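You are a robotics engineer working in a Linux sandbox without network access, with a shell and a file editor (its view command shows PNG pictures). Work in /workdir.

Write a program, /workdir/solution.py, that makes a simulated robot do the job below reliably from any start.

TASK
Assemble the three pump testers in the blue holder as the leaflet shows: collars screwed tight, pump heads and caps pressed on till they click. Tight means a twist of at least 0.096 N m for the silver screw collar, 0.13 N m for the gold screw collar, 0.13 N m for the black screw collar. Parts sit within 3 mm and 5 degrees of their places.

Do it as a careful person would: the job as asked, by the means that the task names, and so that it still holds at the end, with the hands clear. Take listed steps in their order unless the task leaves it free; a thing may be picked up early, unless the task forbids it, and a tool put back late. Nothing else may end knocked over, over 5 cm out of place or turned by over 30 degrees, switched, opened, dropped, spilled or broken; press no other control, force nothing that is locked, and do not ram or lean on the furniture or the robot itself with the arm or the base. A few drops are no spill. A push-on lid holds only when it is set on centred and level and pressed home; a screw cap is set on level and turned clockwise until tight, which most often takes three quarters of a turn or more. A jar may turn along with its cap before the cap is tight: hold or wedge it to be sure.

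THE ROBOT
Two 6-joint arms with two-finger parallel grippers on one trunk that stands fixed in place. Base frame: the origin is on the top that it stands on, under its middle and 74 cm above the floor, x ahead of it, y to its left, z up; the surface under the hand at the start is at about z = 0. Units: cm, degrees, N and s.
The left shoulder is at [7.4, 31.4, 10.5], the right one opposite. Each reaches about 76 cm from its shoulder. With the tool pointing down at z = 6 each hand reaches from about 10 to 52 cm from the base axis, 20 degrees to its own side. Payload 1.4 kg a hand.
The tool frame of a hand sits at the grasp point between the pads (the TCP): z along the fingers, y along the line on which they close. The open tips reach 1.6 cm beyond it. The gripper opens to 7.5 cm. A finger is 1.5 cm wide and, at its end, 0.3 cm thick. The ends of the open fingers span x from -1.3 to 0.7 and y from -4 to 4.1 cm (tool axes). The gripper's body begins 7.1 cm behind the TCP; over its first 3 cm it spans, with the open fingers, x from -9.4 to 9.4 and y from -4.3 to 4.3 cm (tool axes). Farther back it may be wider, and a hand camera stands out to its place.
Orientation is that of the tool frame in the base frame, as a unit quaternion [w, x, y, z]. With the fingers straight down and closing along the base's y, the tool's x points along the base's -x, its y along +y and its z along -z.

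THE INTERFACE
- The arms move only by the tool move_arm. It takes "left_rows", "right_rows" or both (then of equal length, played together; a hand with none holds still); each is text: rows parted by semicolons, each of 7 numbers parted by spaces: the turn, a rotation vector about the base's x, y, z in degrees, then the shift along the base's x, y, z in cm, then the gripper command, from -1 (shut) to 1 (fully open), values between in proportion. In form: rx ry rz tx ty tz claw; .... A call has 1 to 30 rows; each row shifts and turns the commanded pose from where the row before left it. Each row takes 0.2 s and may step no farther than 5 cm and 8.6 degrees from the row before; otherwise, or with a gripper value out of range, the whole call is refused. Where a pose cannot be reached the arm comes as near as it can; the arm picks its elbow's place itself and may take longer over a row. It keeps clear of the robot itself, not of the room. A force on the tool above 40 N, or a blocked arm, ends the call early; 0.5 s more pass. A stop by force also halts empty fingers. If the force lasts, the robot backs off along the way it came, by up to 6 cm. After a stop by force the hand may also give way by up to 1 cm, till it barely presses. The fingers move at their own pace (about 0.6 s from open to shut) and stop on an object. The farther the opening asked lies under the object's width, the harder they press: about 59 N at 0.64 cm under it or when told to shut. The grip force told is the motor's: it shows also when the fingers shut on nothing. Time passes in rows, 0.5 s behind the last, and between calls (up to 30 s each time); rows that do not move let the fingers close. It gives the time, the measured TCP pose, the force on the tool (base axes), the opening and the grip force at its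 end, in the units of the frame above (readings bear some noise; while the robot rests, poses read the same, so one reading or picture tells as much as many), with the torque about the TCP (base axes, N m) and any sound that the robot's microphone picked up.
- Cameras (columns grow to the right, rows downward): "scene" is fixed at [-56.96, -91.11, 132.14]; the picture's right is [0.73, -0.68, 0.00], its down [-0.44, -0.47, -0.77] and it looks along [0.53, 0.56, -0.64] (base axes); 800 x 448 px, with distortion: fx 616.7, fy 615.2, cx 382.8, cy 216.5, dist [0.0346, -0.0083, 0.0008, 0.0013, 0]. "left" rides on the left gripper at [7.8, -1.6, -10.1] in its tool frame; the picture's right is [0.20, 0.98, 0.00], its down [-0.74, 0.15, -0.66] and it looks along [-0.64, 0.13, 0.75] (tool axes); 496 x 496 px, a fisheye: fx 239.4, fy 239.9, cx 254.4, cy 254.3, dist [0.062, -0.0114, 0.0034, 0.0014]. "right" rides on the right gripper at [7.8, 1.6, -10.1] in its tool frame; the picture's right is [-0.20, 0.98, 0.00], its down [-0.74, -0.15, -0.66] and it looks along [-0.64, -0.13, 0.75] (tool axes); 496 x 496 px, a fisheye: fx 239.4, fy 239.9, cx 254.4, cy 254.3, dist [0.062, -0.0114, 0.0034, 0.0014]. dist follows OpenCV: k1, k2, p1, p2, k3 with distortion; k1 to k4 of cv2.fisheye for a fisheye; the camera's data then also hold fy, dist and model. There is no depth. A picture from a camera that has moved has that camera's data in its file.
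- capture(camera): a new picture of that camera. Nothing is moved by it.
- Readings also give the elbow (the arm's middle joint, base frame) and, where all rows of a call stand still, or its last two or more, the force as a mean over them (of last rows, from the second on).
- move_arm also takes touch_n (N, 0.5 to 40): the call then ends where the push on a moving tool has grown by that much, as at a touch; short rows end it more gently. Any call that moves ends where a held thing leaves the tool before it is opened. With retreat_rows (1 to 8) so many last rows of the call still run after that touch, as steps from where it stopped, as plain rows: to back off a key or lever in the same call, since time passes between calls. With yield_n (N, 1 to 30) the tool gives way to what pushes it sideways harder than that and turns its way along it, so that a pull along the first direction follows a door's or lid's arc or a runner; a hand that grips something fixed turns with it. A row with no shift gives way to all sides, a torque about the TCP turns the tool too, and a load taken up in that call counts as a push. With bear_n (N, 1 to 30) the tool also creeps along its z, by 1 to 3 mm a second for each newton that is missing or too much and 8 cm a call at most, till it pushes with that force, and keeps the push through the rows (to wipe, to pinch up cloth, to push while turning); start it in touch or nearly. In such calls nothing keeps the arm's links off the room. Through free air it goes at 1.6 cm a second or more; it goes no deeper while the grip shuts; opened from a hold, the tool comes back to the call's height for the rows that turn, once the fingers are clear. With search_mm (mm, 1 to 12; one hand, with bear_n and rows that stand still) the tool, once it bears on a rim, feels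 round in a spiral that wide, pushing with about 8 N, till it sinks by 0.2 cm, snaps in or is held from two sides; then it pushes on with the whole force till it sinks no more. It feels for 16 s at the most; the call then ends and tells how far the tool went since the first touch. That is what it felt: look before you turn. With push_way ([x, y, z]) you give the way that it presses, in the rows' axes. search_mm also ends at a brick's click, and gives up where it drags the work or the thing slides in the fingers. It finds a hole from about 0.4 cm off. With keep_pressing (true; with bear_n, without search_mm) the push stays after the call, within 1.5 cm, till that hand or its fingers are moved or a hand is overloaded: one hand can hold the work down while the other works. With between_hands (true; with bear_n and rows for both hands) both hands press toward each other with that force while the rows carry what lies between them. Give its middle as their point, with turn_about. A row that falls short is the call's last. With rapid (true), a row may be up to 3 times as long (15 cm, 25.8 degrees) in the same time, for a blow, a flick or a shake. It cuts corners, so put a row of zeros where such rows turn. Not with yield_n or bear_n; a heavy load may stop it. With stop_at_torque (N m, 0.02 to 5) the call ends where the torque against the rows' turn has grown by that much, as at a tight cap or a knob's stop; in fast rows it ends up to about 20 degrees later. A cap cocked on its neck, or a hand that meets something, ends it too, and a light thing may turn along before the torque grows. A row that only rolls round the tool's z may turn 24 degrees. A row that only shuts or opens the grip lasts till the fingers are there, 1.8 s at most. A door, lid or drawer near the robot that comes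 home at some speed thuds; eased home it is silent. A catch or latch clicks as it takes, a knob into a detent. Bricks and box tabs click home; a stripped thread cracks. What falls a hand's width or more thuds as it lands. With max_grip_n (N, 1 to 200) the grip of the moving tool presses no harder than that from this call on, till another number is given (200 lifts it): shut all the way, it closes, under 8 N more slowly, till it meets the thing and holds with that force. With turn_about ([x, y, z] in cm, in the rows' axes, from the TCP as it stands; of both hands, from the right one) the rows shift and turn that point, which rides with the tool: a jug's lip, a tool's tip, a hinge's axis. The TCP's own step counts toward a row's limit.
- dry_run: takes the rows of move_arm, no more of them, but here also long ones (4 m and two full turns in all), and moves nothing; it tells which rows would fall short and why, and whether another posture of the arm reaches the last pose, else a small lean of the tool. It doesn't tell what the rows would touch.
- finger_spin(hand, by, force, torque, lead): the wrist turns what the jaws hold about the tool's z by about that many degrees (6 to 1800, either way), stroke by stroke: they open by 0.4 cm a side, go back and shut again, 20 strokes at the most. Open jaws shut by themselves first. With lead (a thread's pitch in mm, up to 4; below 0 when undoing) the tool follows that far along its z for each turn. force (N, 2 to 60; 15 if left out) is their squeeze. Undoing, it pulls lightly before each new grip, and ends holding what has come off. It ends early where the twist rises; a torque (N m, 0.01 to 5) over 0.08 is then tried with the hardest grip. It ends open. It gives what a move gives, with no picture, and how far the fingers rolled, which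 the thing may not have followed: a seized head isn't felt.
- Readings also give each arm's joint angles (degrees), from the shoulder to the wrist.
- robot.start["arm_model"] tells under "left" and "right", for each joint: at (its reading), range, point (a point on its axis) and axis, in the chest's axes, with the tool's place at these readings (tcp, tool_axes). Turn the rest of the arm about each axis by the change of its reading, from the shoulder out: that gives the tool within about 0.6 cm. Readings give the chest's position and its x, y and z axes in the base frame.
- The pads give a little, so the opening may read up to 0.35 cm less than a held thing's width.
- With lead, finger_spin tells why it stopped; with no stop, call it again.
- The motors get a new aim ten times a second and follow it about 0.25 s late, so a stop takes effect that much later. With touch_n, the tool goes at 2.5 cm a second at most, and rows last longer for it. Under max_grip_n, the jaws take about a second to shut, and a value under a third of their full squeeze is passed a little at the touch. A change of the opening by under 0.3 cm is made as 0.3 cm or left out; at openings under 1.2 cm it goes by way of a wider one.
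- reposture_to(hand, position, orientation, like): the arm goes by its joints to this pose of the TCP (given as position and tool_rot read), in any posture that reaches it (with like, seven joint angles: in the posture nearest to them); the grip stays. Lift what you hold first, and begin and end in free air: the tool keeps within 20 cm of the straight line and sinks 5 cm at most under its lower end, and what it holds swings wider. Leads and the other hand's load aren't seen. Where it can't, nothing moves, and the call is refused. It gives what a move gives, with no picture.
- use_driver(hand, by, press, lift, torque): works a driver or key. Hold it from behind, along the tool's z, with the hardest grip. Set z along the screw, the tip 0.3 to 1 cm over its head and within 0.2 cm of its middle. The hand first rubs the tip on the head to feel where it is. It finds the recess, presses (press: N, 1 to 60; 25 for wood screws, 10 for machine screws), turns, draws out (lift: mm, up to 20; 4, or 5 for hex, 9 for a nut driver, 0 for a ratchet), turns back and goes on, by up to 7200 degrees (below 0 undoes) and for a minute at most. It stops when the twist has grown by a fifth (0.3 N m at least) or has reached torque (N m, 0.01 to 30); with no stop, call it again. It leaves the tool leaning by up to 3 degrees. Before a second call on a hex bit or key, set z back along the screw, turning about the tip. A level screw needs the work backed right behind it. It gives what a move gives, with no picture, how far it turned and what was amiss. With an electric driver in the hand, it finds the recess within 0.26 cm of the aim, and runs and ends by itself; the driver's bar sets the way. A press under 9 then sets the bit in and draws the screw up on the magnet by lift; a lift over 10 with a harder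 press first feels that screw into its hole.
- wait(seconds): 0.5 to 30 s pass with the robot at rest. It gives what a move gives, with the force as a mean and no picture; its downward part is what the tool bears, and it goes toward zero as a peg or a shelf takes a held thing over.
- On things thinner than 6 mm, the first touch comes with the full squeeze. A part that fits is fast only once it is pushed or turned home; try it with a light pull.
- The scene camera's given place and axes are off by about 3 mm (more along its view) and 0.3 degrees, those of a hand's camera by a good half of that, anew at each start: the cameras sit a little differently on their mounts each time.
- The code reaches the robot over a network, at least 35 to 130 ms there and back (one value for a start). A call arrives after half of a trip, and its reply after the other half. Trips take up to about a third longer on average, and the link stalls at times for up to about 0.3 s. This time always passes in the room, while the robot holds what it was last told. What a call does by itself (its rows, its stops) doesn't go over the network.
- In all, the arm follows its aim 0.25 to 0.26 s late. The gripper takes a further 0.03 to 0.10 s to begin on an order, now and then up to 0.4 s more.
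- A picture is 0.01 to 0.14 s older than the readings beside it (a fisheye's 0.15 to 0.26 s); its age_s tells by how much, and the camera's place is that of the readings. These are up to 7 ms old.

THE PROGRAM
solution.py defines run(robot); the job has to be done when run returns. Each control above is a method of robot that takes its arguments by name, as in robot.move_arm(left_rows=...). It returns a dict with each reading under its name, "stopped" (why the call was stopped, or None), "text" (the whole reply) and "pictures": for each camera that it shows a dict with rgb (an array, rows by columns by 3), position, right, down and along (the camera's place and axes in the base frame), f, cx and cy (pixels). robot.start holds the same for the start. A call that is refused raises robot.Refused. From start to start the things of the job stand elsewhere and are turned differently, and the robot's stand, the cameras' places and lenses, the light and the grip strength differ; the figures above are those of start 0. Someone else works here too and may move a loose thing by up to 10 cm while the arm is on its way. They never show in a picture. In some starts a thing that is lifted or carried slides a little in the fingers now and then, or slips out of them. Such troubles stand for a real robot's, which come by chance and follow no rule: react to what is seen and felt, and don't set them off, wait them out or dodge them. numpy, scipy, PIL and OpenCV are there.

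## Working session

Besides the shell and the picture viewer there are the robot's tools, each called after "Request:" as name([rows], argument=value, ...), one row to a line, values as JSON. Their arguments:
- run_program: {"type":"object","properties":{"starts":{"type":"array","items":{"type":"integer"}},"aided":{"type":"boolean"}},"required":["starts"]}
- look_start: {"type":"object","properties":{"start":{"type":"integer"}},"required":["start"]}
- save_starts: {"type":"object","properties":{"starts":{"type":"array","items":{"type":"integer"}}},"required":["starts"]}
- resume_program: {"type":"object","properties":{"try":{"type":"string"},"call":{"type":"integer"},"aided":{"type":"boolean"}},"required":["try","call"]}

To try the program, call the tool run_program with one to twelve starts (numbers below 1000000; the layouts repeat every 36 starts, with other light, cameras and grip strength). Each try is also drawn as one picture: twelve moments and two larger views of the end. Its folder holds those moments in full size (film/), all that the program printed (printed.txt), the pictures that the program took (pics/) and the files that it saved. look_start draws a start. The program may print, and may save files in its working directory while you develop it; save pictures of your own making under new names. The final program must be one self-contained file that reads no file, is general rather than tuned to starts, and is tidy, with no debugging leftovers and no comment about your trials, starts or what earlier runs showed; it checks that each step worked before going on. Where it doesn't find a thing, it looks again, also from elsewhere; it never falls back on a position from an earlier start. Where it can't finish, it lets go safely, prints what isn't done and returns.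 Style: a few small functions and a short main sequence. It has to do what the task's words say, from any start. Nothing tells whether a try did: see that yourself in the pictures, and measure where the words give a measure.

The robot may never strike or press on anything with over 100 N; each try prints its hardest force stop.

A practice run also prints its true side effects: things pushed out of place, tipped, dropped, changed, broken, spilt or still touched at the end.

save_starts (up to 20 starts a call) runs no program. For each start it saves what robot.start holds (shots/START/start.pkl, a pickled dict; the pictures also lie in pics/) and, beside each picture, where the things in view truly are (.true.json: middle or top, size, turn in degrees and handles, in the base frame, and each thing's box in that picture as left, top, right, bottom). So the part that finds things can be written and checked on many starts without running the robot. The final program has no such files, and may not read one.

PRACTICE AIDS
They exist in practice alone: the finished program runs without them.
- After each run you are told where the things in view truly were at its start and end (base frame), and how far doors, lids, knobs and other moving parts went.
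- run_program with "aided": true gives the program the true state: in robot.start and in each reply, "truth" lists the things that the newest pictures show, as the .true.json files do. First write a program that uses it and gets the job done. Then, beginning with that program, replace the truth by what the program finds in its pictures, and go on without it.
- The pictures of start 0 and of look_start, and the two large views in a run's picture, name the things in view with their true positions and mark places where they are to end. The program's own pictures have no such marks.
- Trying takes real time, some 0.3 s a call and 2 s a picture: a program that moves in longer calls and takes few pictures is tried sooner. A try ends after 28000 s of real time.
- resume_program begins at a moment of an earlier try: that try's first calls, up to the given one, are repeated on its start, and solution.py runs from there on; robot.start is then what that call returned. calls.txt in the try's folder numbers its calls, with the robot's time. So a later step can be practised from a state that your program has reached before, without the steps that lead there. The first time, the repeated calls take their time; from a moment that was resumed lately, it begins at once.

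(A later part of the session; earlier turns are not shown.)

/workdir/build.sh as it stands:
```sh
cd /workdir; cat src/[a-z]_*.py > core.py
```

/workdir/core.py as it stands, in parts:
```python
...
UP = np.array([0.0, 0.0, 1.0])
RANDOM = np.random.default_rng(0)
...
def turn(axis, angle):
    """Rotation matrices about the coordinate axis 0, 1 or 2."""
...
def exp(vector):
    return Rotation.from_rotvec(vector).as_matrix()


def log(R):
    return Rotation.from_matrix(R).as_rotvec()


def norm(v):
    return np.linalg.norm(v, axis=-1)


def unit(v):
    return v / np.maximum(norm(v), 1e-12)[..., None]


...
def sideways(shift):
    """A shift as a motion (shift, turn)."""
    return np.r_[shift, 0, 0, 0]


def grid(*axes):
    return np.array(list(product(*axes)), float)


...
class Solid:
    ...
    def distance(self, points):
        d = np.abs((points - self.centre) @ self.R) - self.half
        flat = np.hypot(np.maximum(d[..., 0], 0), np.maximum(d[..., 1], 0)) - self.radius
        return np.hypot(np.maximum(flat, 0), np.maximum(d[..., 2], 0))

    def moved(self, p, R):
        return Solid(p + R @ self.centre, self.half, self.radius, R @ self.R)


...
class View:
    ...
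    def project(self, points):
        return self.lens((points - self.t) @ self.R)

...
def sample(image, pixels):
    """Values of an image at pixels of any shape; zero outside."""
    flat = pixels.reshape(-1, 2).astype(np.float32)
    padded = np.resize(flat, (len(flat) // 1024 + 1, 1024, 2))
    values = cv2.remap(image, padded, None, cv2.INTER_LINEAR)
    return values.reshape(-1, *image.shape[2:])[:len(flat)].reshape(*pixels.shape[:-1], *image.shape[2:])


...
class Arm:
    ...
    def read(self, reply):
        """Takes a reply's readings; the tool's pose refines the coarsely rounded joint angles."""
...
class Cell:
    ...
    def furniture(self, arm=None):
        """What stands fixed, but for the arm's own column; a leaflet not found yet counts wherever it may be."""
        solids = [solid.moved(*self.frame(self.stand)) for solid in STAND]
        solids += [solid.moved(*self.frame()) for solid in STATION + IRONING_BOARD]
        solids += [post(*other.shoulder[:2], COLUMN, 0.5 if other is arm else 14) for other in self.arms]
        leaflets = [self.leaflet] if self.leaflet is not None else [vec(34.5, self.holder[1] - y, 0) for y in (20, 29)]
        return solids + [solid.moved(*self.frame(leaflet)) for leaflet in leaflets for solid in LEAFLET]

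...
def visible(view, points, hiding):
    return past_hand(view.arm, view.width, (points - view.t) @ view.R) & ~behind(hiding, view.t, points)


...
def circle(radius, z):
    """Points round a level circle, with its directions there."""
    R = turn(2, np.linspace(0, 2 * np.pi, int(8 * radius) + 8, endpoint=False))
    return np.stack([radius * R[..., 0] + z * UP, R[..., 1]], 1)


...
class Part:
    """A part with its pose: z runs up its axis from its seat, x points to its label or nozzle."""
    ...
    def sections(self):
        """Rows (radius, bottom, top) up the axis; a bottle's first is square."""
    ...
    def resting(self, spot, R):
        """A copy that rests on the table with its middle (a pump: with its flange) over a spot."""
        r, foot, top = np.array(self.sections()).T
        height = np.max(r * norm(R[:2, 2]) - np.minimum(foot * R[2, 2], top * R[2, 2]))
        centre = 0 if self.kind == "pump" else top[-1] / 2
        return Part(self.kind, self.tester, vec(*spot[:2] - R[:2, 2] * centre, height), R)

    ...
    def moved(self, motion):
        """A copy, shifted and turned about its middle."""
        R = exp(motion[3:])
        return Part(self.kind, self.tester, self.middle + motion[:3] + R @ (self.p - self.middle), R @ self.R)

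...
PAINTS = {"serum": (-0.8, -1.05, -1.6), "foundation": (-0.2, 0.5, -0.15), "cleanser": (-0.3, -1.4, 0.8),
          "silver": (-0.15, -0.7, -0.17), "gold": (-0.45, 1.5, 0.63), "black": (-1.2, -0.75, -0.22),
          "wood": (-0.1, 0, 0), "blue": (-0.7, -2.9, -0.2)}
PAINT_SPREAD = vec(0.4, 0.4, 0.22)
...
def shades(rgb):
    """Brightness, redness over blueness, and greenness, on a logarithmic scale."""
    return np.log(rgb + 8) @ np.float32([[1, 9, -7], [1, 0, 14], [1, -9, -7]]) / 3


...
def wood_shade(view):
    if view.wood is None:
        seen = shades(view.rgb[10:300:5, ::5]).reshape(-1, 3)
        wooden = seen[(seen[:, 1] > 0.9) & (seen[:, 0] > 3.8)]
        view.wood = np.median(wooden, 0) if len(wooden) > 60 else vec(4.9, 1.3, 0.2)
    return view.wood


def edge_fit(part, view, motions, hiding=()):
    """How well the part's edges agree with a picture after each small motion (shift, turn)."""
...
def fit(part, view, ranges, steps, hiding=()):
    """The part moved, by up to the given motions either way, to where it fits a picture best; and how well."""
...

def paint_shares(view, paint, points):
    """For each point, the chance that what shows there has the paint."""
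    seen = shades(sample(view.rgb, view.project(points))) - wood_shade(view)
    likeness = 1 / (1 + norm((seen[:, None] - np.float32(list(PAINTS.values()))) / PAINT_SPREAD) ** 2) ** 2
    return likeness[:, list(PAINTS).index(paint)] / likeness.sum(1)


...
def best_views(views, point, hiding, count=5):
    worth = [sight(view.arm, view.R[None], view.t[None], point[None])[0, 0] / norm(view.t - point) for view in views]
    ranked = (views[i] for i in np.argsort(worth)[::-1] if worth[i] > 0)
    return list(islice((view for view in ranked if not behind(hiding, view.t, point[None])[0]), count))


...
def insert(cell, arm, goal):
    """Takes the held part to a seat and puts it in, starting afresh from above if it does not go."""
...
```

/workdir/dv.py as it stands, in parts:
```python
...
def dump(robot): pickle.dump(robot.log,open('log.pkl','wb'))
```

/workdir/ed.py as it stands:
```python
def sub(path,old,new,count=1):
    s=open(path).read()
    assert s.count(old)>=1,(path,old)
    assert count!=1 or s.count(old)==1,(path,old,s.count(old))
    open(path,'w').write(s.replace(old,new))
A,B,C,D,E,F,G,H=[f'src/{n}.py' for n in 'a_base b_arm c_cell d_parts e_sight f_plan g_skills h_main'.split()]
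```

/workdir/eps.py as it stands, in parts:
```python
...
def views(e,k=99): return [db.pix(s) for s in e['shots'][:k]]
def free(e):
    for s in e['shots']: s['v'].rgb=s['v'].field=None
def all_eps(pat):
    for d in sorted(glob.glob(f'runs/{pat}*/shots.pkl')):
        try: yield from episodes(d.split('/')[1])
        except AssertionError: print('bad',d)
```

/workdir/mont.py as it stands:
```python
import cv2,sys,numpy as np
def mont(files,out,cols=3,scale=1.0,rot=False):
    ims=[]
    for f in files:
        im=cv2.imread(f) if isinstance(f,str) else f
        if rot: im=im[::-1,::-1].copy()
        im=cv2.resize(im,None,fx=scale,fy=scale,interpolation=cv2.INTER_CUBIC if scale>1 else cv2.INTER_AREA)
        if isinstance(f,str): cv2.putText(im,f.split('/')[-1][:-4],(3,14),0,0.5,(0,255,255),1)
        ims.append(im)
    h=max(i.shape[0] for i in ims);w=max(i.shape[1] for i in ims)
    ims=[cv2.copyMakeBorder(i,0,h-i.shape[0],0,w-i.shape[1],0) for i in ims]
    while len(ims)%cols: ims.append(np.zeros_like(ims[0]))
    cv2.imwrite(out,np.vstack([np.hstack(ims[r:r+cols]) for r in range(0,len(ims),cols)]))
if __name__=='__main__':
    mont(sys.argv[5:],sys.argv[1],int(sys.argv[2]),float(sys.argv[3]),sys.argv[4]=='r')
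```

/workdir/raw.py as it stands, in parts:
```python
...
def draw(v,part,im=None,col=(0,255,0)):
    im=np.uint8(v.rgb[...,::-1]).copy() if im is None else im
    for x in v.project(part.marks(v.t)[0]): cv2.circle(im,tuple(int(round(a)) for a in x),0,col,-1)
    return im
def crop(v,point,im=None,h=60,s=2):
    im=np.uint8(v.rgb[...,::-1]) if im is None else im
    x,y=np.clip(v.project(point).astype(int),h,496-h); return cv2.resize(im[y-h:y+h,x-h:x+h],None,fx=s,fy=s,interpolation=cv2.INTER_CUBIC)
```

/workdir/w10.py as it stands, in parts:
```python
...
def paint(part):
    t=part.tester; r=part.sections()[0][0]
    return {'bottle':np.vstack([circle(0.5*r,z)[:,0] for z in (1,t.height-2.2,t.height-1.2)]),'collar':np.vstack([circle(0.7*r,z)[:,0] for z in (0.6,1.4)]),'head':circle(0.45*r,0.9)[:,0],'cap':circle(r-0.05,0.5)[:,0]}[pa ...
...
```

View /workdir/v/a.png

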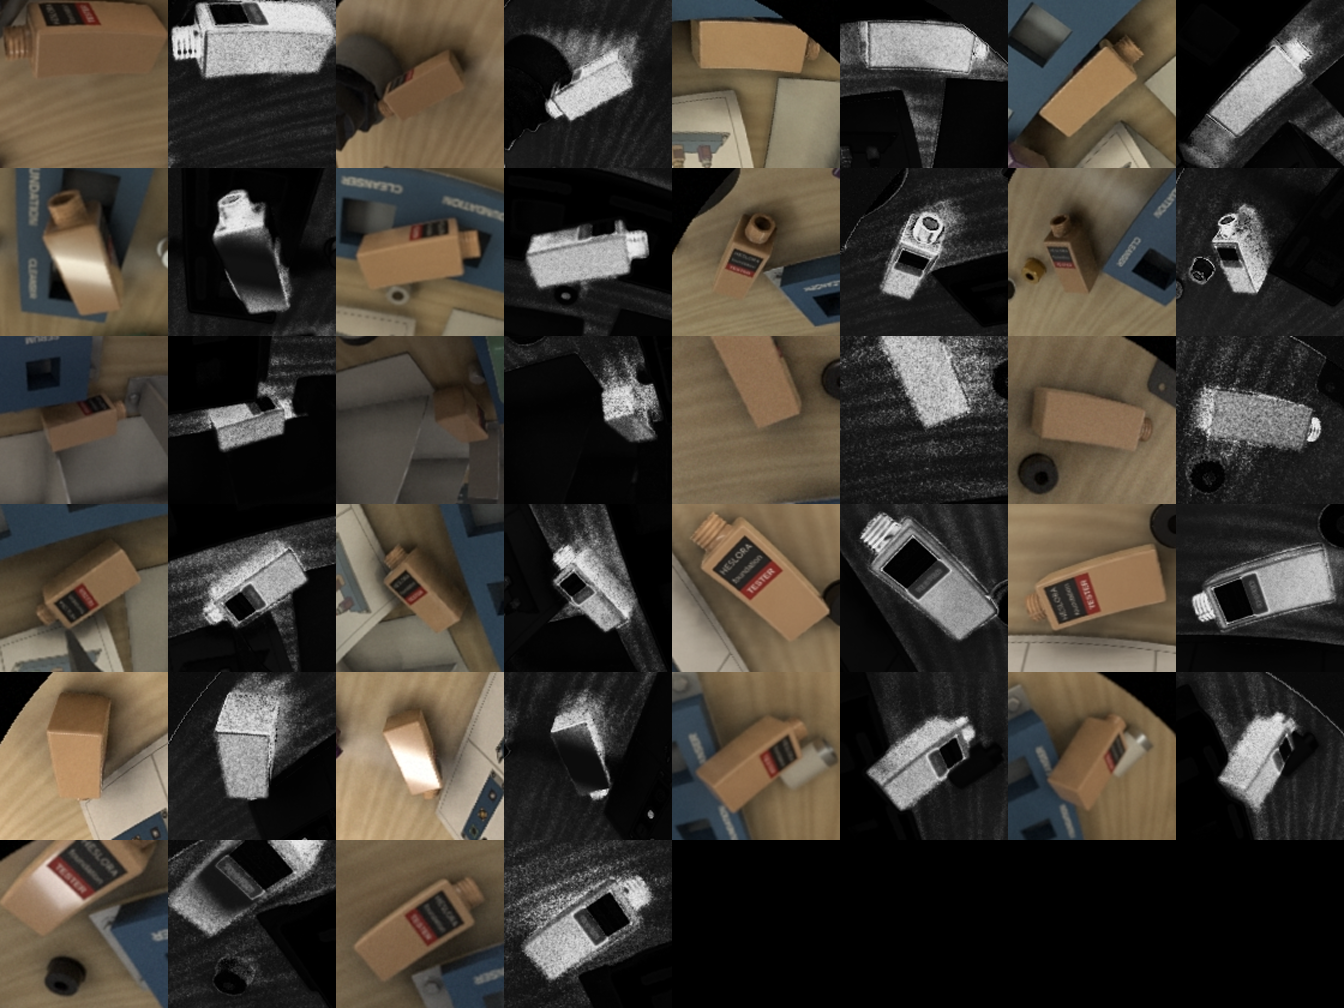

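```bash
cd /workdir && cat > /tmp/e.py <<'EOF'
import sys;sys.path.insert(0,'/workdir')
from ed import *
sub(E,'''def paint_shares(view, paint, points):
    """For each point, the chance that what shows there has the paint."""
    seen = shades(sample(view.rgb, view.project(points))) - wood_shade(view)
    likeness = 1 / (1 + norm((seen[:, None] - np.float32(list(PAINTS.values()))) / PAINT_SPREAD) ** 2) ** 2
    return likeness[:, list(PAINTS).index(paint)] / likeness.sum(1)
''','''def paint_chance(view, paint, colours):
    """For colours in a picture, the chance that they are those of the paint."""
    seen = shades(colours) - wood_shade(view)
    likeness = {name: 1 / (1 + norm((seen - shade) / PAINT_SPREAD) ** 2) ** 2 for name, shade in PAINTS.items()}
    return likeness[paint] / sum(likeness.values())


def paint_shares(view, paint, points):
    return paint_chance(view, paint, sample(view.rgb, view.project(points)))
''')
EOF
python3 /tmp/e.py; sh build.sh
cat > tb.py <<'EOF'
from core import *
def silhouette(view, paint):
    chance = np.float32(paint_chance(view, paint, cv2.GaussianBlur(view.rgb, (0, 0), 0.8)))
    return cv2.GaussianBlur(np.clip(2.5 * chance - 0.5, 0, 1), (0, 0), 1.2)

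def skeleton(bottle):
    (r, _, shoulder), (neck, _, top) = bottle.sections()
    body = grid((0.25 - r, r - 0.25), (0.25 - r, r - 0.25), np.linspace(0.2, shoulder - 0.2, 7))
    ends = grid((0.25 - r, 0, r - 0.25), (0.25 - r, 0, r - 0.25), (0.2, shoulder - 0.2))
    return np.vstack([body, ends, circle(neck - 0.2, top - 0.2)[::2, 0]]) - top / 2 * UP

def evolve(score, motions, spreads):
    """The best of a population of motions (shift, turn)"""
    for spread in spreads:
        best = motions[np.argsort(-score(motions))[:len(motions) // 8]].repeat(8, 0)
        noise = RANDOM.normal(0, spread, best.shape) * (np.arange(len(best)) % 8 > 0)[:, None]
        motions = np.c_[best[:, :3] + noise[:, :3], log(exp(0.3 * noise[:, 3:]) @ exp(best[:, 3:]))]
    return motions[0]

def filling(bottle, motions, views, maps):
    points = skeleton(bottle) @ bottle.R.T @ exp(motions[:, 3:]).transpose(0, 2, 1) + bottle.middle + motions[:, None, :3]
    return np.mean([sample(m, view.project(points)).mean(1) for view, m in zip(views, maps)], 0)

def tumbled(bottle, spot, views, hiding, dbg=None):
    maps = [silhouette(view, bottle.tester.bottle) for view in views]
    guess = bottle.resting(spot, np.eye(3)); guess = guess.moved(sideways(spot - guess.middle))
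    motions = RANDOM.normal(0, 1.5, (600, 6))
    guess = guess.moved(evolve(lambda m: filling(guess, m, views, maps), motions, np.geomspace(1.2, 0.2, 12)))
    found = []
    for flip, roll in product((0, np.pi), (0, np.pi / 4)):
        b = guess.moved(np.r_[0, 0, 0, log(guess.R @ turn(0, flip) @ turn(2, roll) @ guess.R.T)])
        b = b.moved(evolve(lambda m: filling(b, m, views, maps), np.zeros((96, 6)), np.geomspace(0.7, 0.1, 8)))
        f0 = filling(b, np.zeros((1, 6)), views, maps)[0]
        score = lambda m: filling(b, m, views, maps) + np.mean([edge_fit(b, view, m, hiding) for view in views], 0)
        m = evolve(score, np.zeros((96, 6)), np.geomspace(0.3, 0.05, 6))
        b2=b.moved(m)
        e=np.mean([fit(b2, view, [sideways(0.3*view.R[:,0]),sideways(0.3*view.R[:,1])],(7,7),hiding)[1] for view in views])
        f=filling(b2, np.zeros((1, 6)), views, maps)[0]
        found.append((b2, f+e, f0, f, e))
    if dbg is not None: dbg+=found
    return max(found, key=lambda x: x[1])[:2]
EOF
cat > s25.py <<'EOF'
from eps import *
from raw import crop,draw
import mont,tb,time
ims=[]
for e in all_eps(sys.argv[1]):
    V=views(e,10); cell=e['cell']; F=cell.furniture(); near=best_views(V,e['centre'],F,5)
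    if len(near)<2: print(e['run'],'few'); continue
    hiding=[s for s in F if s.distance(e['centre'])<6]; t=time.time(); dbg=[]
    g,sc=tb.tumbled(e['part'],e['centre']+RANDOM.normal(0,0.8,3),near,hiding,dbg)
    print(e['run'][-3:],e['name'][:5],len(near),f'{time.time()-t:.1f}s err',g.middle-e['centre'],'tilt',e['true']['tilt'],round(np.degrees(np.arccos(g.R[2,2]))),'roll',round(np.degrees(np.arcsin(np.abs(g.R[2,:2]).min()))),' | '.join(f'{x[3]:.2f} {x[4]:.2f}' for x in dbg),flush=True)
    ims+=[crop(v,e['centre'],draw(v,g),h=70,s=1.2) for v in near[:2]]
    free(e)
mont.mont(ims,'v/a.png',8)
EOF
python3 s25.py 044
```

```text
144 found 3 0.7s err [ 0.08 -0.19  0.38] tilt 64 84 roll 3 0.80 0.12 | 0.78 0.13 | 0.76 0.24 | 0.78 0.14
144 clean 3 0.7s err [ 0.86 -1.98 -2.72] tilt 90 159 roll 12 0.93 0.21 | 0.92 0.19 | 0.88 0.37 | 0.89 0.39
144 serum 5 1.0s err [ 1.25 -0.45 -1.65] tilt 90 145 roll 23 0.72 0.20 | 0.72 0.22 | 0.66 0.31 | 0.64 0.28
146 serum 5 1.0s err [ 0.86  1.18 -2.57] tilt 95 149 roll 19 0.74 0.16 | 0.76 0.12 | 0.77 0.24 | 0.76 0.24
146 found 5 1.1s err [ 1.03  1.46 -3.  ] tilt 90 36 roll 17 0.62 0.20 | 0.63 0.20 | 0.59 0.20 | 0.56 0.15
146 clean 5 1.0s err [-0.23 -0.28 -2.  ] tilt 90 146 roll 3 0.68 0.20 | 0.65 0.10 | 0.62 0.33 | 0.62 0.36
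147 clean 4 0.9s err [ 0.48 -2.18 -2.21] tilt 90 134 roll 18 0.88 0.17 | 0.88 0.17 | 0.89 0.22 | 0.89 0.19
147 found 4 0.9s err [ 1.44 -0.4  -1.27] tilt 90 100 roll 23 0.69 0.16 | 0.68 0.13 | 0.67 0.23 | 0.66 0.11
147 serum 3 0.6s err [ 1.43  1.47 -1.73] tilt 90 147 roll 16 0.79 0.16 | 0.79 0.14 | 0.73 0.26 | 0.72 0.17
149 found 2 0.4s err [0.05 0.17 0.17] tilt 90 89 roll 0 0.74 0.40 | 0.74 0.38 | 0.72 0.44 | 0.74 0.47
149 serum 5 1.0s err [ 0.01 -0.11  0.17] tilt 90 88 roll 3 0.73 0.22 | 0.72 0.17 | 0.70 0.54 | 0.70 0.24
149 clean 4 0.8s err [ 2.07 -0.06 -1.24] tilt 90 130 roll 24 0.73 0.17 | 0.73 0.18 | 0.73 0.26 | 0.71 0.24
150 clean 5 1.0s err [ 1.67  1.08 -0.98] tilt 90 143 roll 10 0.81 0.20 | 0.81 0.19 | 0.81 0.26 | 0.79 0.28
150 serum 5 1.0s err [ 0.4   0.57 -2.62] tilt 90 145 roll 10 0.65 0.17 | 0.67 0.22 | 0.64 0.33 | 0.59 0.24
150 found 2 0.5s err [ 2.04  2.83 -3.43] tilt 91 108 roll 1 0.75 0.14 | 0.75 0.15 | 0.75 0.23 | 0.69 0.14
152 serum 4 0.8s err [ 0.01 -0.17 -0.59] tilt 90 133 roll 4 0.80 0.20 | 0.79 0.14 | 0.77 0.36 | 0.76 0.31
152 found 2 0.4s err [ 2.05  0.82 -2.64] tilt 90 168 roll 5 0.87 0.22 | 0.87 0.23 | 0.88 0.45 | 0.87 0.22
152 clean 3 0.6s err [-1.01  0.79 -2.75] tilt 90 30 roll 11 0.72 0.11 | 0.74 0.14 | 0.66 0.10 | 0.66 0.10
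153 found 5 1.2s err [ 0.8   2.49 -2.17] tilt 90 145 roll 7 0.77 0.19 | 0.75 0.21 | 0.74 0.26 | 0.74 0.29
153 clean 4 0.9s err [-0.86  1.23 -1.95] tilt 90 155 roll 10 0.77 0.16 | 0.77 0.15 | 0.70 0.31 | 0.72 0.25
153 serum 5 1.0s err [ 0.07  0.12 -0.53] tilt 90 100 roll 2 0.75 0.24 | 0.74 0.24 | 0.70 0.44 | 0.71 0.34
155 serum 4 0.8s err [ 0.6  -0.51 -1.52] tilt 0 169 roll 4 0.62 0.28 | 0.59 0.30 | 0.55 0.41 | 0.54 0.33
155 found 5 1.0s err [ 0.07  1.73 -2.78] tilt 90 160 roll 10 0.74 0.20 | 0.74 0.21 | 0.69 0.35 | 0.68 0.30
155 clean 3 0.6s err [ 1.29  0.54 -1.21] tilt 90 41 roll 17 0.76 0.16 | 0.76 0.17 | 0.68 0.21 | 0.67 0.25
156 serum 5 1.0s err [ 0.52 -0.24  0.06] tilt 90 124 roll 11 0.56 0.21 | 0.53 0.16 | 0.53 0.26 | 0.49 0.24
156 found 5 1.0s err [-0.55  0.49 -2.2 ] tilt 90 154 roll 5 0.79 0.18 | 0.77 0.17 | 0.75 0.26 | 0.73 0.31
156 clean 3 0.6s err [ 1.23 -1.3  -2.72] tilt 90 172 roll 2 0.67 0.17 | 0.64 0.06 | 0.66 0.36 | 0.65 0.37
158 clean 4 0.8s err [ 1.41 -1.22 -1.99] tilt 90 109 roll 8 0.79 0.21 | 0.80 0.19 | 0.77 0.36 | 0.78 0.25
158 found 5 1.1s err [ 1.    1.47 -1.33] tilt 121 154 roll 1 0.80 0.12 | 0.80 0.11 | 0.77 0.13 | 0.78 0.15
158 serum 5 1.1s err [ 0.09  0.15 -0.28] tilt 52 49 roll 4 0.81 0.46 | 0.79 0.28 | 0.77 0.18 | 0.76 0.21
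159 clean 5 1.0s err [ 2.68 -1.24 -2.53] tilt 88 137 roll 15 0.87 0.20 | 0.83 0.20 | 0.83 0.28 | 0.84 0.30
159 found 5 1.0s err [ 1.09 -2.13 -2.84] tilt 90 166 roll 7 0.62 0.32 | 0.62 0.31 | 0.62 0.20 | 0.62 0.17
159 serum 5 1.0s err [ 1.25  0.52 -2.53] tilt 90 160 roll 8 0.71 0.18 | 0.71 0.18 | 0.62 0.36 | 0.61 0.18
bad runs/044_start161/shots.pkl
```

View /workdir/v/a.png

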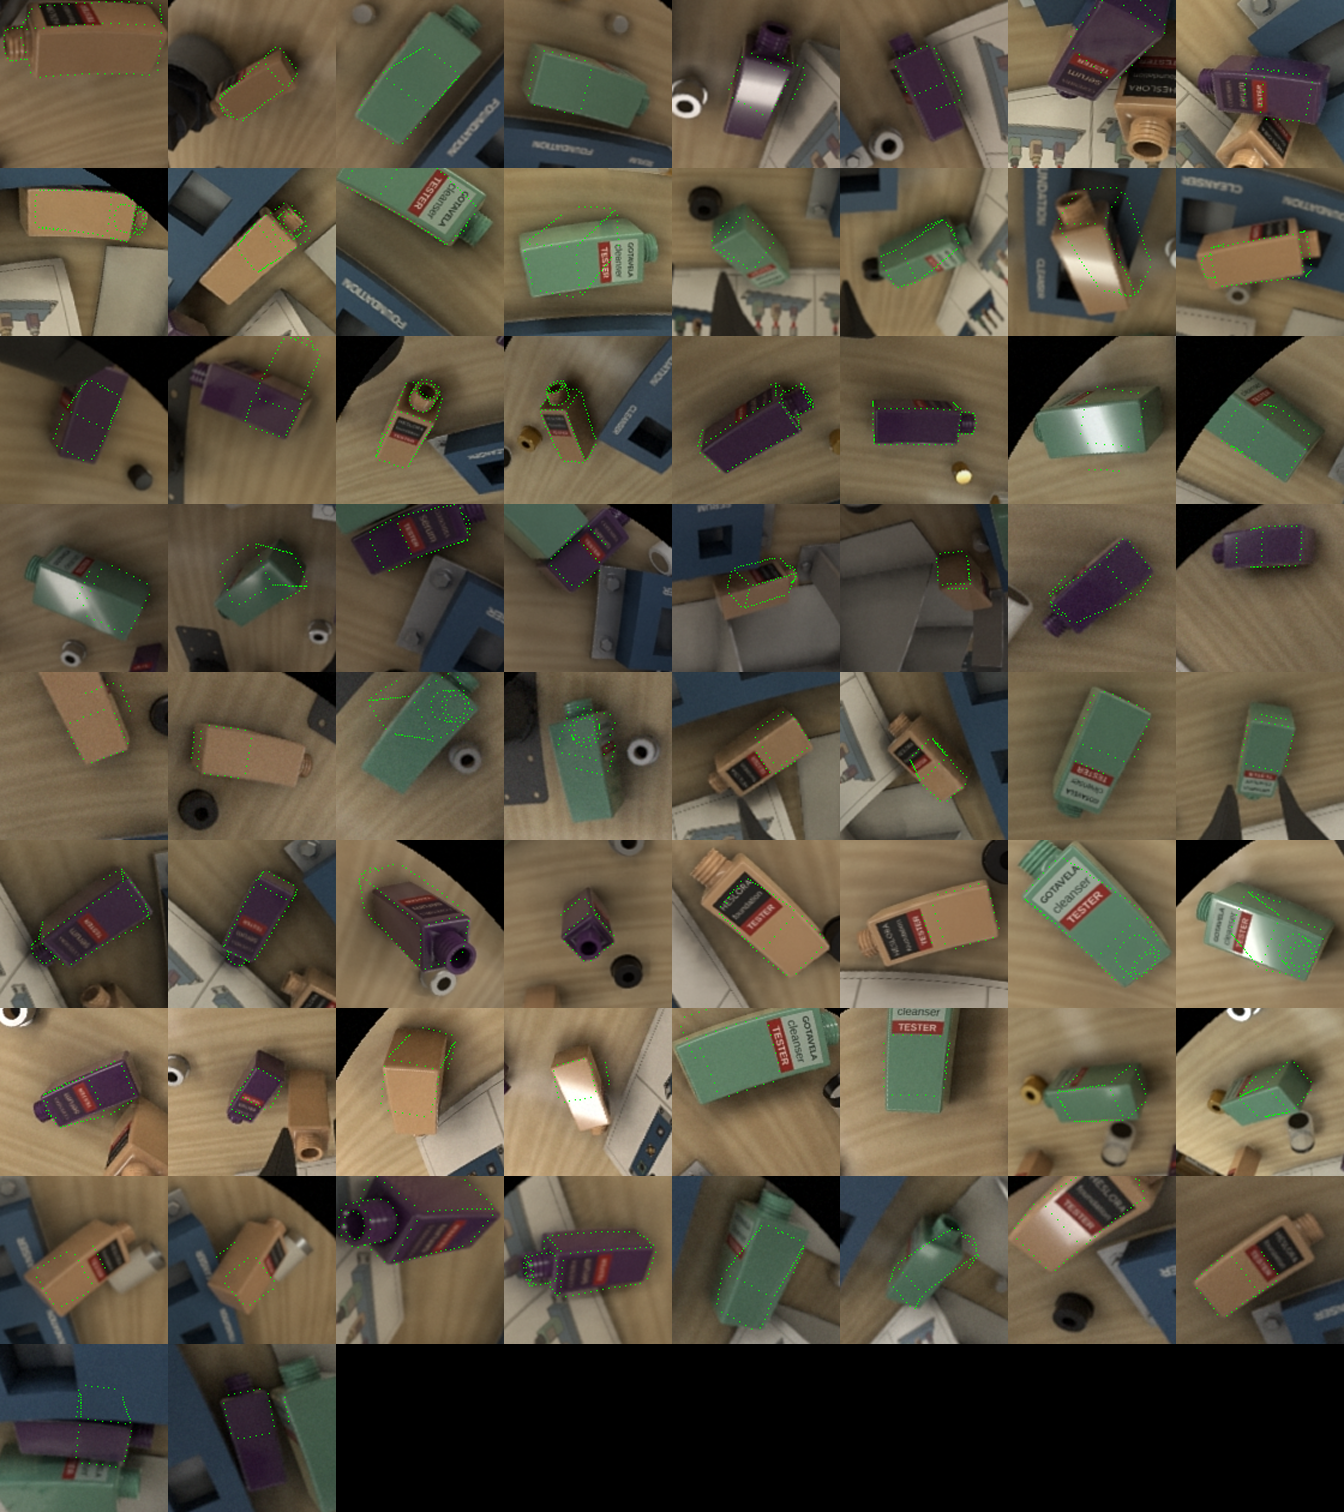

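```bash
cd /workdir && cat > tb.py <<'EOF'
from core import *
def silhouette(view, paint, spot, hiding):
    """Rays round a spot, each with a vote for or against the paint; labels and glare within it count as paint."""
    chance = np.float32(paint_chance(view, paint, cv2.GaussianBlur(view.rgb, (0, 0), 1)))
    size = int(600 / norm(spot - view.t)) | 1
    painted = np.clip(2.5 * chance - 0.5, 0, 1)
    closed = cv2.morphologyEx(cv2.blur(painted, (3, 3)), cv2.MORPH_CLOSE, cv2.getStructuringElement(cv2.MORPH_ELLIPSE, (size, size)))
    points = spot + RANDOM.normal(0, 2.8, (500, 3))
    rays = unit(points - view.t)
    votes = sample(painted + closed, view.project(points)) - 0.8
    votes = np.where(visible(view, view.t + rays * (norm(spot - view.t) - 1.5), hiding), votes, np.maximum(votes, 0))
    return view.t, np.float32(rays), votes / (np.maximum(votes, 0).sum() + 20)

def overlap(bottle, motions, silhouettes):
    R = exp(motions[:, 3:]) @ bottle.R
    p = bottle.middle + motions[:, :3] - R[..., 2] * bottle.tester.height / 2
    total = 0
    for eye, rays, votes in silhouettes:
        start, way, hit = np.float32((eye - p)[:, None] @ R).transpose(2, 0, 1), 1 / (np.float32(R).transpose(2, 0, 1) @ rays.T), False
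        for r, foot, top in bottle.sections():
            a, b = ((np.float32(corner)[:, None, None] - start) * way for corner in ((-r, -r, foot), (r, r, top)))
            hit |= np.minimum(a, b).max(0) < np.maximum(a, b).min(0)
        total += hit @ votes
    lowest = np.min([p[:, 2] + z * R[:, 2, 2] - r * np.abs(R[:, 2, :2]).sum(1) for r, *ends in bottle.sections() for z in ends], 0)
    return total / len(silhouettes) + 0.2 * np.minimum(lowest + 0.1, 0)

def evolve(score, motions, spreads):
    """The best of a population of motions (shift, turn)"""
    for spread in spreads:
        best = motions[np.argsort(-score(motions))[:len(motions) // 8]].repeat(8, 0)
        noise = RANDOM.normal(0, spread, best.shape) * (np.arange(len(best)) % 8 > 0)[:, None]
        motions = np.c_[best[:, :3] + noise[:, :3], log(exp(0.3 * noise[:, 3:]) @ exp(best[:, 3:]))]
    return motions[0]

def tumbled(bottle, spot, views, hiding, dbg=None):
    sil = [silhouette(view, bottle.tester.bottle, spot, hiding) for view in views]
    guess = bottle.resting(spot, np.eye(3)); guess = guess.moved(sideways(spot - guess.middle))
    motions = RANDOM.normal(0, 1.5, (600, 6))
    guess = guess.moved(evolve(lambda m: overlap(guess, m, sil), motions, np.geomspace(1.2, 0.2, 10)))
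    sil = [silhouette(view, bottle.tester.bottle, guess.middle, hiding) for view in views]
    found = []
    for flip, roll in product((0, np.pi), (0, np.pi / 4)):
        b = guess.moved(np.r_[0, 0, 0, log(guess.R @ turn(0, flip) @ turn(2, roll) @ guess.R.T)])
        b = b.moved(evolve(lambda m: overlap(b, m, sil), np.zeros((96, 6)), np.geomspace(0.7, 0.1, 8)))
        f0 = overlap(b, np.zeros((1, 6)), sil)[0]
        score = lambda m: overlap(b, m, sil) + np.mean([edge_fit(b, view, m, hiding) for view in views], 0)
        m = evolve(score, np.zeros((96, 6)), np.geomspace(0.3, 0.05, 8))
        b2=b.moved(m)
        e=np.mean([fit(b2, view, [sideways(0.3*view.R[:,0]),sideways(0.3*view.R[:,1])],(7,7),hiding)[1] for view in views])
        f=overlap(b2, np.zeros((1, 6)), sil)[0]
        found.append((b2, f+e, f0, f, e))
    if dbg is not None: dbg+=found
    return max(found, key=lambda x: x[1])[:2]
EOF
python3 s25.py 044
```

```text
144 found 3 1.2s err [-0.12 -0.04  0.6 ] tilt 64 63 roll 1 0.84 0.46 | 0.84 0.31 | 0.81 0.31 | 0.83 0.28
144 clean 3 1.1s err [ 0.01 -0.01  0.3 ] tilt 90 90 roll 1 0.89 0.68 | 0.89 0.64 | 0.86 0.41 | 0.87 0.48
144 serum 5 1.8s err [ 0.01  0.   -0.28] tilt 90 89 roll 0 0.49 0.53 | 0.48 0.55 | 0.44 0.46 | 0.44 0.47
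146 serum 5 1.8s err [ 0.13  0.04 -0.23] tilt 95 94 roll 1 0.66 0.48 | 0.65 0.56 | 0.61 0.34 | 0.60 0.20
146 found 5 1.8s err [-0.13  0.04 -0.07] tilt 90 90 roll 3 0.56 0.48 | 0.60 0.37 | 0.61 0.60 | 0.61 0.61
146 clean 5 1.7s err [-0.   -1.37  0.54] tilt 90 101 roll 3 0.42 0.06 | 0.63 0.43 | 0.38 0.28 | 0.59 0.19
147 clean 4 1.4s err [0.25 0.05 0.  ] tilt 90 91 roll 1 0.76 0.52 | 0.79 0.52 | 0.75 0.30 | 0.74 0.36
147 found 4 1.6s err [-0.12 -0.01 -0.03] tilt 90 90 roll 6 0.46 0.40 | 0.43 0.52 | 0.41 0.38 | 0.41 0.41
147 serum 3 1.1s err [-0.36  0.12  0.26] tilt 90 91 roll 5 0.71 0.50 | 0.69 0.44 | 0.68 0.26 | 0.67 0.38
149 found 2 0.7s err [0.08 0.08 0.06] tilt 90 88 roll 0 0.82 0.47 | 0.82 0.46 | 0.80 0.25 | 0.80 0.24
149 serum 5 1.7s err [ 0.03 -0.13  0.18] tilt 90 90 roll 1 0.79 0.48 | 0.78 0.59 | 0.73 0.38 | 0.73 0.39
149 clean 4 1.3s err [-0.1  -0.05  0.09] tilt 90 90 roll 0 0.45 0.61 | 0.45 0.58 | 0.44 0.40 | 0.44 0.37
150 clean 5 1.6s err [ 0.01 -0.06 -0.11] tilt 90 90 roll 1 0.66 0.67 | 0.65 0.60 | 0.66 0.43 | 0.66 0.47
150 serum 5 1.8s err [-0.12  0.03  0.  ] tilt 90 91 roll 2 0.76 0.51 | 0.75 0.51 | 0.73 0.29 | 0.73 0.27
150 found 2 0.8s err [-0.24 -0.51 -0.  ] tilt 91 90 roll 7 0.64 0.14 | 0.65 0.53 | 0.63 0.08 | 0.67 0.16
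152 serum 4 1.4s err [ 0.09 -0.1   0.1 ] tilt 90 92 roll 3 0.78 0.57 | 0.79 0.60 | 0.74 0.38 | 0.74 0.37
152 found 2 0.7s err [-0.09  0.22  0.46] tilt 90 91 roll 10 0.87 0.54 | 0.84 0.17 | 0.85 0.36 | 0.86 0.36
152 clean 3 1.1s err [0.1  0.04 0.32] tilt 90 88 roll 1 0.68 0.55 | 0.67 0.61 | 0.66 0.39 | 0.67 0.44
153 found 5 1.7s err [-0.09 -0.09 -0.16] tilt 90 90 roll 3 0.76 0.24 | 0.75 0.49 | 0.74 0.12 | 0.71 0.41
153 clean 4 1.3s err [ 0.13  0.02 -0.04] tilt 90 90 roll 0 0.75 0.65 | 0.75 0.64 | 0.75 0.44 | 0.75 0.41
153 serum 5 1.8s err [ 0.09  0.1  -0.36] tilt 90 90 roll 0 0.68 0.55 | 0.69 0.53 | 0.69 0.24 | 0.67 0.31
155 serum 4 1.4s err [ 0.01 -0.19 -0.09] tilt 0 1 roll 0 0.53 0.49 | 0.52 0.51 | 0.54 0.32 | 0.52 0.36
155 found 5 1.6s err [-0.06  0.   -0.1 ] tilt 90 89 roll 3 0.69 0.32 | 0.71 0.30 | 0.76 0.45 | 0.77 0.48
155 clean 3 1.0s err [0.3  1.08 0.91] tilt 90 104 roll 1 0.61 0.12 | 0.62 0.16 | 0.77 0.19 | 0.77 0.37
156 serum 5 1.6s err [-0.32  0.28  0.04] tilt 90 87 roll 7 0.12 0.42 | 0.03 0.17 | -0.03 0.12 | 0.09 0.10
156 found 5 1.7s err [-0.2  -0.1  -0.05] tilt 90 91 roll 1 0.61 0.59 | 0.60 0.56 | 0.60 0.35 | 0.60 0.36
156 clean 3 1.1s err [-0.06 -0.14  0.31] tilt 90 87 roll 3 0.46 0.61 | 0.42 0.59 | 0.43 0.40 | 0.46 0.35
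158 clean 4 1.4s err [-0.18  0.41  0.3 ] tilt 90 93 roll 7 0.80 0.48 | 0.80 0.30 | 0.78 0.41 | 0.81 0.23
158 found 5 1.8s err [ 0.07 -0.03  0.01] tilt 121 120 roll 5 0.84 0.50 | 0.84 0.47 | 0.81 0.35 | 0.80 0.25
158 serum 5 1.8s err [-0.05  0.06 -0.14] tilt 52 53 roll 1 0.82 0.43 | 0.83 0.41 | 0.79 0.34 | 0.79 0.36
159 clean 5 1.8s err [ 0.01  0.06 -0.25] tilt 88 89 roll 3 0.81 0.30 | 0.82 0.19 | 0.80 0.50 | 0.80 0.26
159 found 5 1.8s err [-0.21  0.06  0.19] tilt 90 89 roll 0 0.36 0.52 | 0.33 0.42 | 0.34 0.29 | 0.34 0.30
159 serum 5 1.9s err [ 0.04  0.   -0.02] tilt 90 90 roll 4 0.56 0.30 | 0.57 0.27 | 0.61 0.55 | 0.58 0.25
bad runs/044_start161/shots.pkl
```

View /workdir/v/a.png

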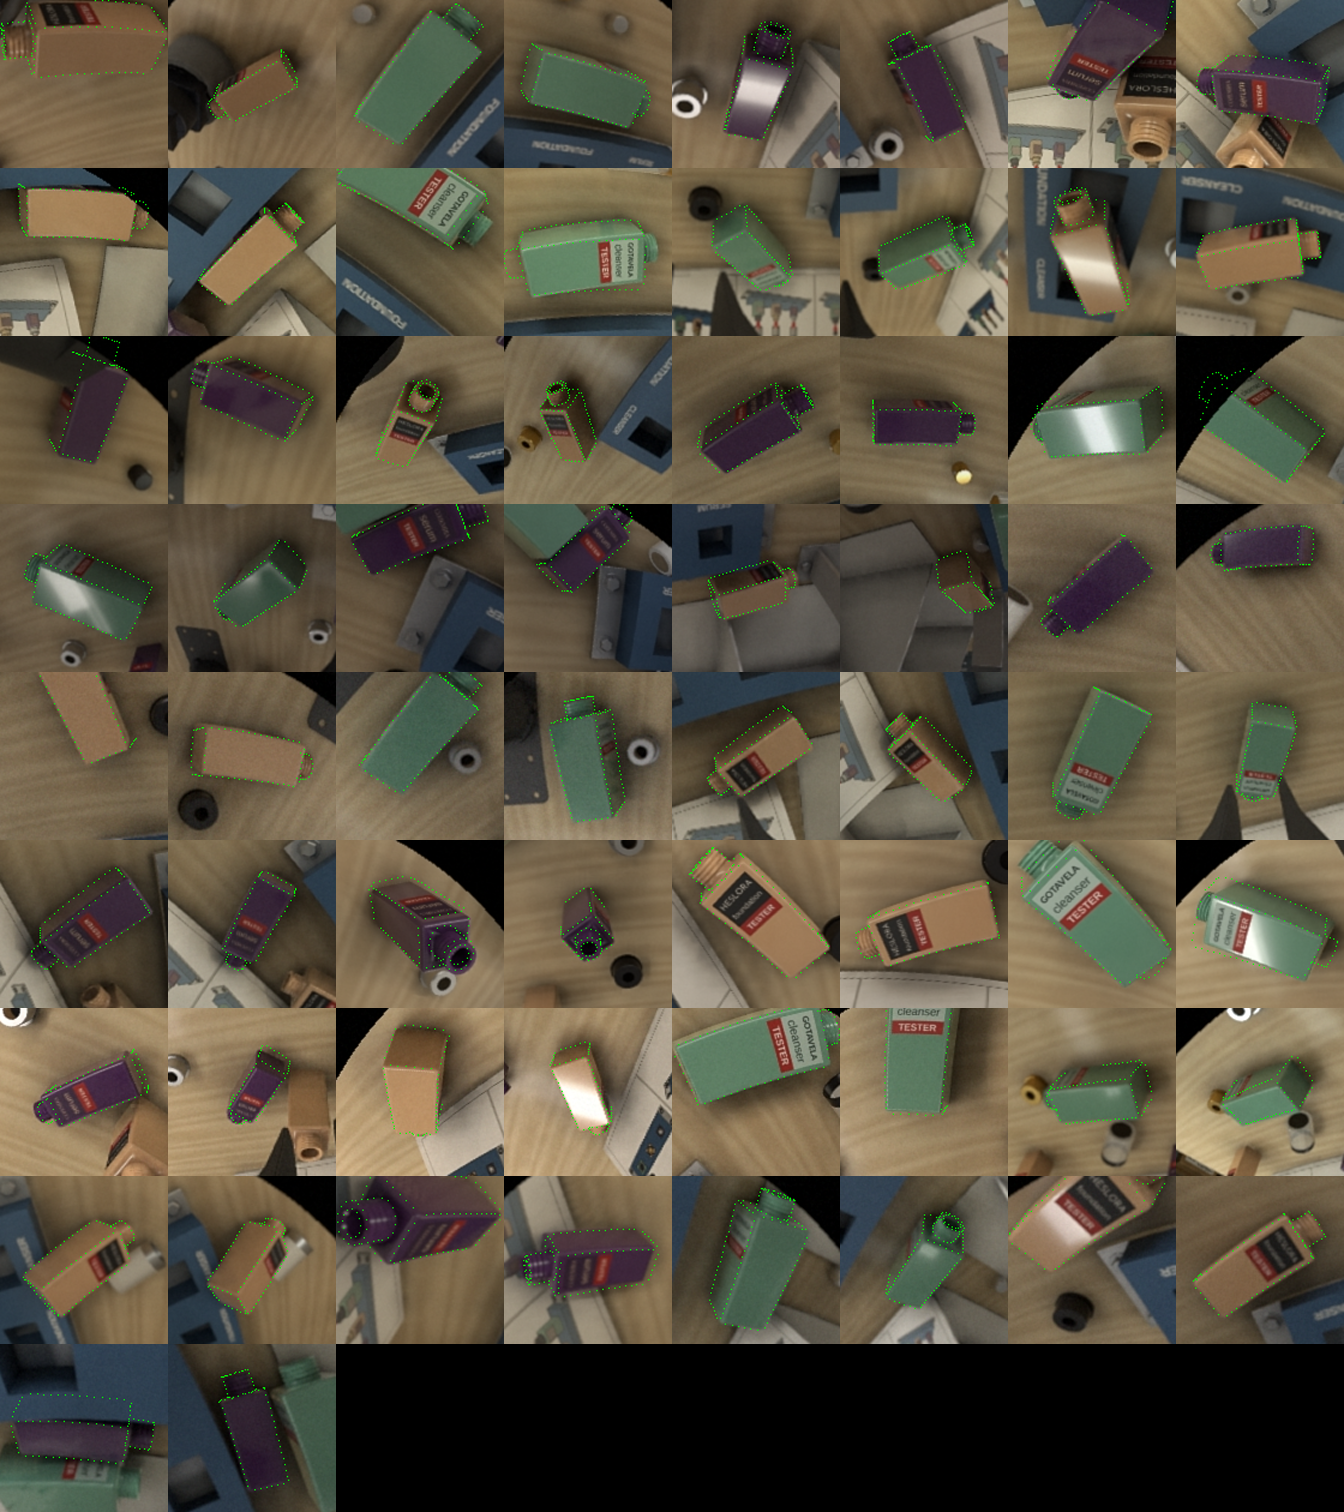

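```bash
cd /workdir && python3 - <<'EOF'
s=open('tb.py').read()
s=s[:s.index('def tumbled')]+'''def tumbled(bottle, spot, views, hiding, dbg=None):
    def refined(guess):
        guess = guess.moved(evolve(lambda m: overlap(guess, m, sil), np.zeros((96, 6)), np.geomspace(0.7, 0.1, 7)))
        guess = guess.moved(evolve(lambda m: overlap(guess, m, sil) + np.mean([edge_fit(guess, view, m, hiding) for view in views], 0),
                                   np.zeros((96, 6)), np.geomspace(0.3, 0.05, 7)))
        edges = [fit(guess, view, [sideways(0.3 * way) for way in view.R.T[:2]], (7, 7), hiding)[1] for view in views]
        return guess, overlap(guess, np.zeros((1, 6)), sil)[0] + np.mean(edges)

    best = Part(bottle.kind, bottle.tester, spot - bottle.tester.height / 2 * UP, np.eye(3))
    sil = [silhouette(view, bottle.tester.bottle, spot, hiding) for view in views]
    best = best.moved(evolve(lambda m: overlap(best, m, sil), RANDOM.normal(0, 1.5, (600, 6)), np.geomspace(1.2, 0.2, 10)))
    sil = [silhouette(view, bottle.tester.bottle, best.middle, hiding) for view in views]
    for rolls in (0, np.pi / 4), (0,), (0,):
        turned = Part(best.kind, best.tester, best.p + best.R[:, 2] * best.sections()[0][2], best.R @ turn(0, np.pi))
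        found = [refined(guess.moved(np.r_[0, 0, 0, roll * guess.R[:, 2]])) for guess in (best, turned) for roll in rolls]
        best, score = max(found, key=lambda x: x[1])
        if dbg is not None: dbg+=[(0,0,0,f[1],0) for f in found]
    return best, score
'''
open('tb.py','w').write(s)
s=open('s25.py').read()
s=s.replace("' | '.join(f'{x[3]:.2f} {x[4]:.2f}' for x in dbg)","' '.join(f'{x[3]:.2f}' for x in dbg)").replace("    free(e)","    free(e); out.append((e['run'],e['name'],e['n'],g))").replace("ims=[]","ims=[]; out=[]")+"pickle.dump(out,open('s25.pkl','wb'))\n"
open('s25.py','w').write(s)
EOF
python3 s25.py 044
```

```text
144 found 3 1.4s err [-0.11  0.03  0.71] tilt 64 62 roll 1 1.30 1.28 1.06 1.14 1.31 1.11 1.29 1.13
144 clean 3 1.4s err [0.07 0.09 0.1 ] tilt 90 90 roll 1 1.55 1.56 1.36 1.37 1.55 1.38 1.56 1.37
144 serum 5 2.4s err [-0.03  0.03 -0.17] tilt 90 91 roll 4 1.04 1.01 0.93 0.89 1.07 0.93 1.07 0.90
146 serum 5 2.3s err [ 0.09  0.05 -0.16] tilt 95 95 roll 5 1.15 1.15 0.98 1.00 1.14 0.94 1.21 1.01
146 found 5 2.5s err [-0.16  0.06  0.03] tilt 90 89 roll 4 1.13 0.94 0.86 0.87 1.14 0.99 1.14 1.02
146 clean 5 2.2s err [-0.11  0.11  0.18] tilt 90 89 roll 2 1.01 0.77 0.99 1.15 1.27 1.04 1.31 1.04
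147 clean 4 1.9s err [ 0.15  0.12 -0.05] tilt 90 91 roll 1 1.33 1.35 1.24 1.22 1.36 1.24 1.36 1.25
147 found 4 1.9s err [-0.    0.09 -0.15] tilt 90 87 roll 22 0.09 0.21 0.18 0.13 0.85 0.72 0.87 0.76
147 serum 3 1.3s err [-0.32  0.15  0.21] tilt 90 88 roll 0 1.05 1.23 0.96 1.00 1.23 1.08 1.21 1.05
149 found 2 0.9s err [0.01 0.2  0.16] tilt 90 89 roll 0 1.22 1.22 1.15 1.14 1.24 1.18 1.26 1.16
149 serum 5 2.1s err [ 0.07 -0.09  0.14] tilt 90 90 roll 5 1.27 1.21 1.11 1.14 1.33 1.11 1.36 1.15
149 clean 4 1.8s err [ 0.11 -0.22 -0.01] tilt 90 89 roll 1 1.08 1.04 0.86 0.87 1.11 0.89 1.10 0.76
150 clean 5 2.3s err [ 0.02 -0.11 -0.15] tilt 90 91 roll 1 1.35 1.37 1.14 0.86 1.37 1.14 1.36 1.15
150 serum 5 2.2s err [-0.02  0.13  0.08] tilt 90 90 roll 9 1.28 1.17 1.08 1.00 1.21 1.02 1.20 1.02
150 found 2 0.9s err [-0.21 -0.1  -0.13] tilt 91 89 roll 4 0.95 0.83 0.82 0.76 1.20 0.92 1.21 0.88
152 serum 4 1.7s err [ 0.04 -0.    0.16] tilt 90 93 roll 0 1.37 1.37 1.15 1.11 1.38 1.14 1.38 1.13
152 found 2 1.0s err [-0.04  0.03  0.32] tilt 90 91 roll 2 1.42 1.44 1.20 1.08 1.44 1.24 1.51 1.20
152 clean 3 1.4s err [0.03 0.04 0.4 ] tilt 90 91 roll 4 1.28 1.27 1.06 0.95 1.27 1.07 1.28 1.13
153 found 5 2.5s err [-0.14 -0.07 -0.07] tilt 90 90 roll 3 0.99 1.26 0.87 1.18 1.27 1.14 1.28 1.17
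153 clean 4 1.7s err [0.06 0.03 0.04] tilt 90 90 roll 3 1.40 1.12 1.21 1.13 1.43 1.15 1.39 1.22
153 serum 5 2.3s err [ 0.03  0.09 -0.2 ] tilt 90 90 roll 4 1.21 1.20 1.00 1.01 1.23 0.93 1.22 1.02
155 serum 4 1.7s err [-0.04 -0.09  0.06] tilt 0 0 roll 0 0.81 0.76 0.93 0.86 1.00 0.84 1.00 0.83
155 found 5 2.3s err [-0.1  -0.02 -0.12] tilt 90 91 roll 0 1.09 0.98 1.22 1.14 1.23 1.00 1.28 1.06
155 clean 3 1.4s err [ 0.03 -0.08  0.18] tilt 90 88 roll 2 0.81 1.45 0.59 0.81 1.44 1.18 1.45 1.13
156 serum 5 2.1s err [ 0.7  -0.44  0.11] tilt 90 90 roll 18 0.18 0.31 0.16 0.00 0.32 0.46 0.49 0.35
156 found 5 2.1s err [-0.13 -0.29 -0.11] tilt 90 90 roll 1 1.16 1.18 0.96 0.83 1.17 0.94 1.18 0.94
156 clean 3 1.3s err [-0.13  2.35  0.81] tilt 90 92 roll 32 0.16 -0.14 0.20 0.24 0.30 0.28 0.28 0.26
158 clean 4 1.7s err [-0.03  0.1   0.24] tilt 90 92 roll 4 1.31 1.23 1.09 1.09 1.43 1.15 1.38 1.11
158 found 5 2.4s err [ 0.08 -0.12  0.11] tilt 121 118 roll 5 1.30 1.26 1.11 1.11 1.30 1.14 1.26 1.13
158 serum 5 2.3s err [ 0.01  0.05 -0.12] tilt 52 52 roll 1 1.13 1.10 1.27 1.27 1.25 1.08 1.25 1.10
159 clean 5 2.4s err [-0.   -0.05 -0.12] tilt 88 89 roll 2 1.29 1.04 1.12 0.98 1.29 1.19 1.30 1.20
159 found 5 2.4s err [-0.13  0.1   0.26] tilt 90 89 roll 3 0.81 0.84 0.64 0.72 0.86 0.72 0.84 0.62
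159 serum 5 2.4s err [-0.07 -0.07  0.07] tilt 90 92 roll 2 1.15 0.79 0.98 1.04 1.16 1.04 1.14 1.07
bad runs/044_start161/shots.pkl
```

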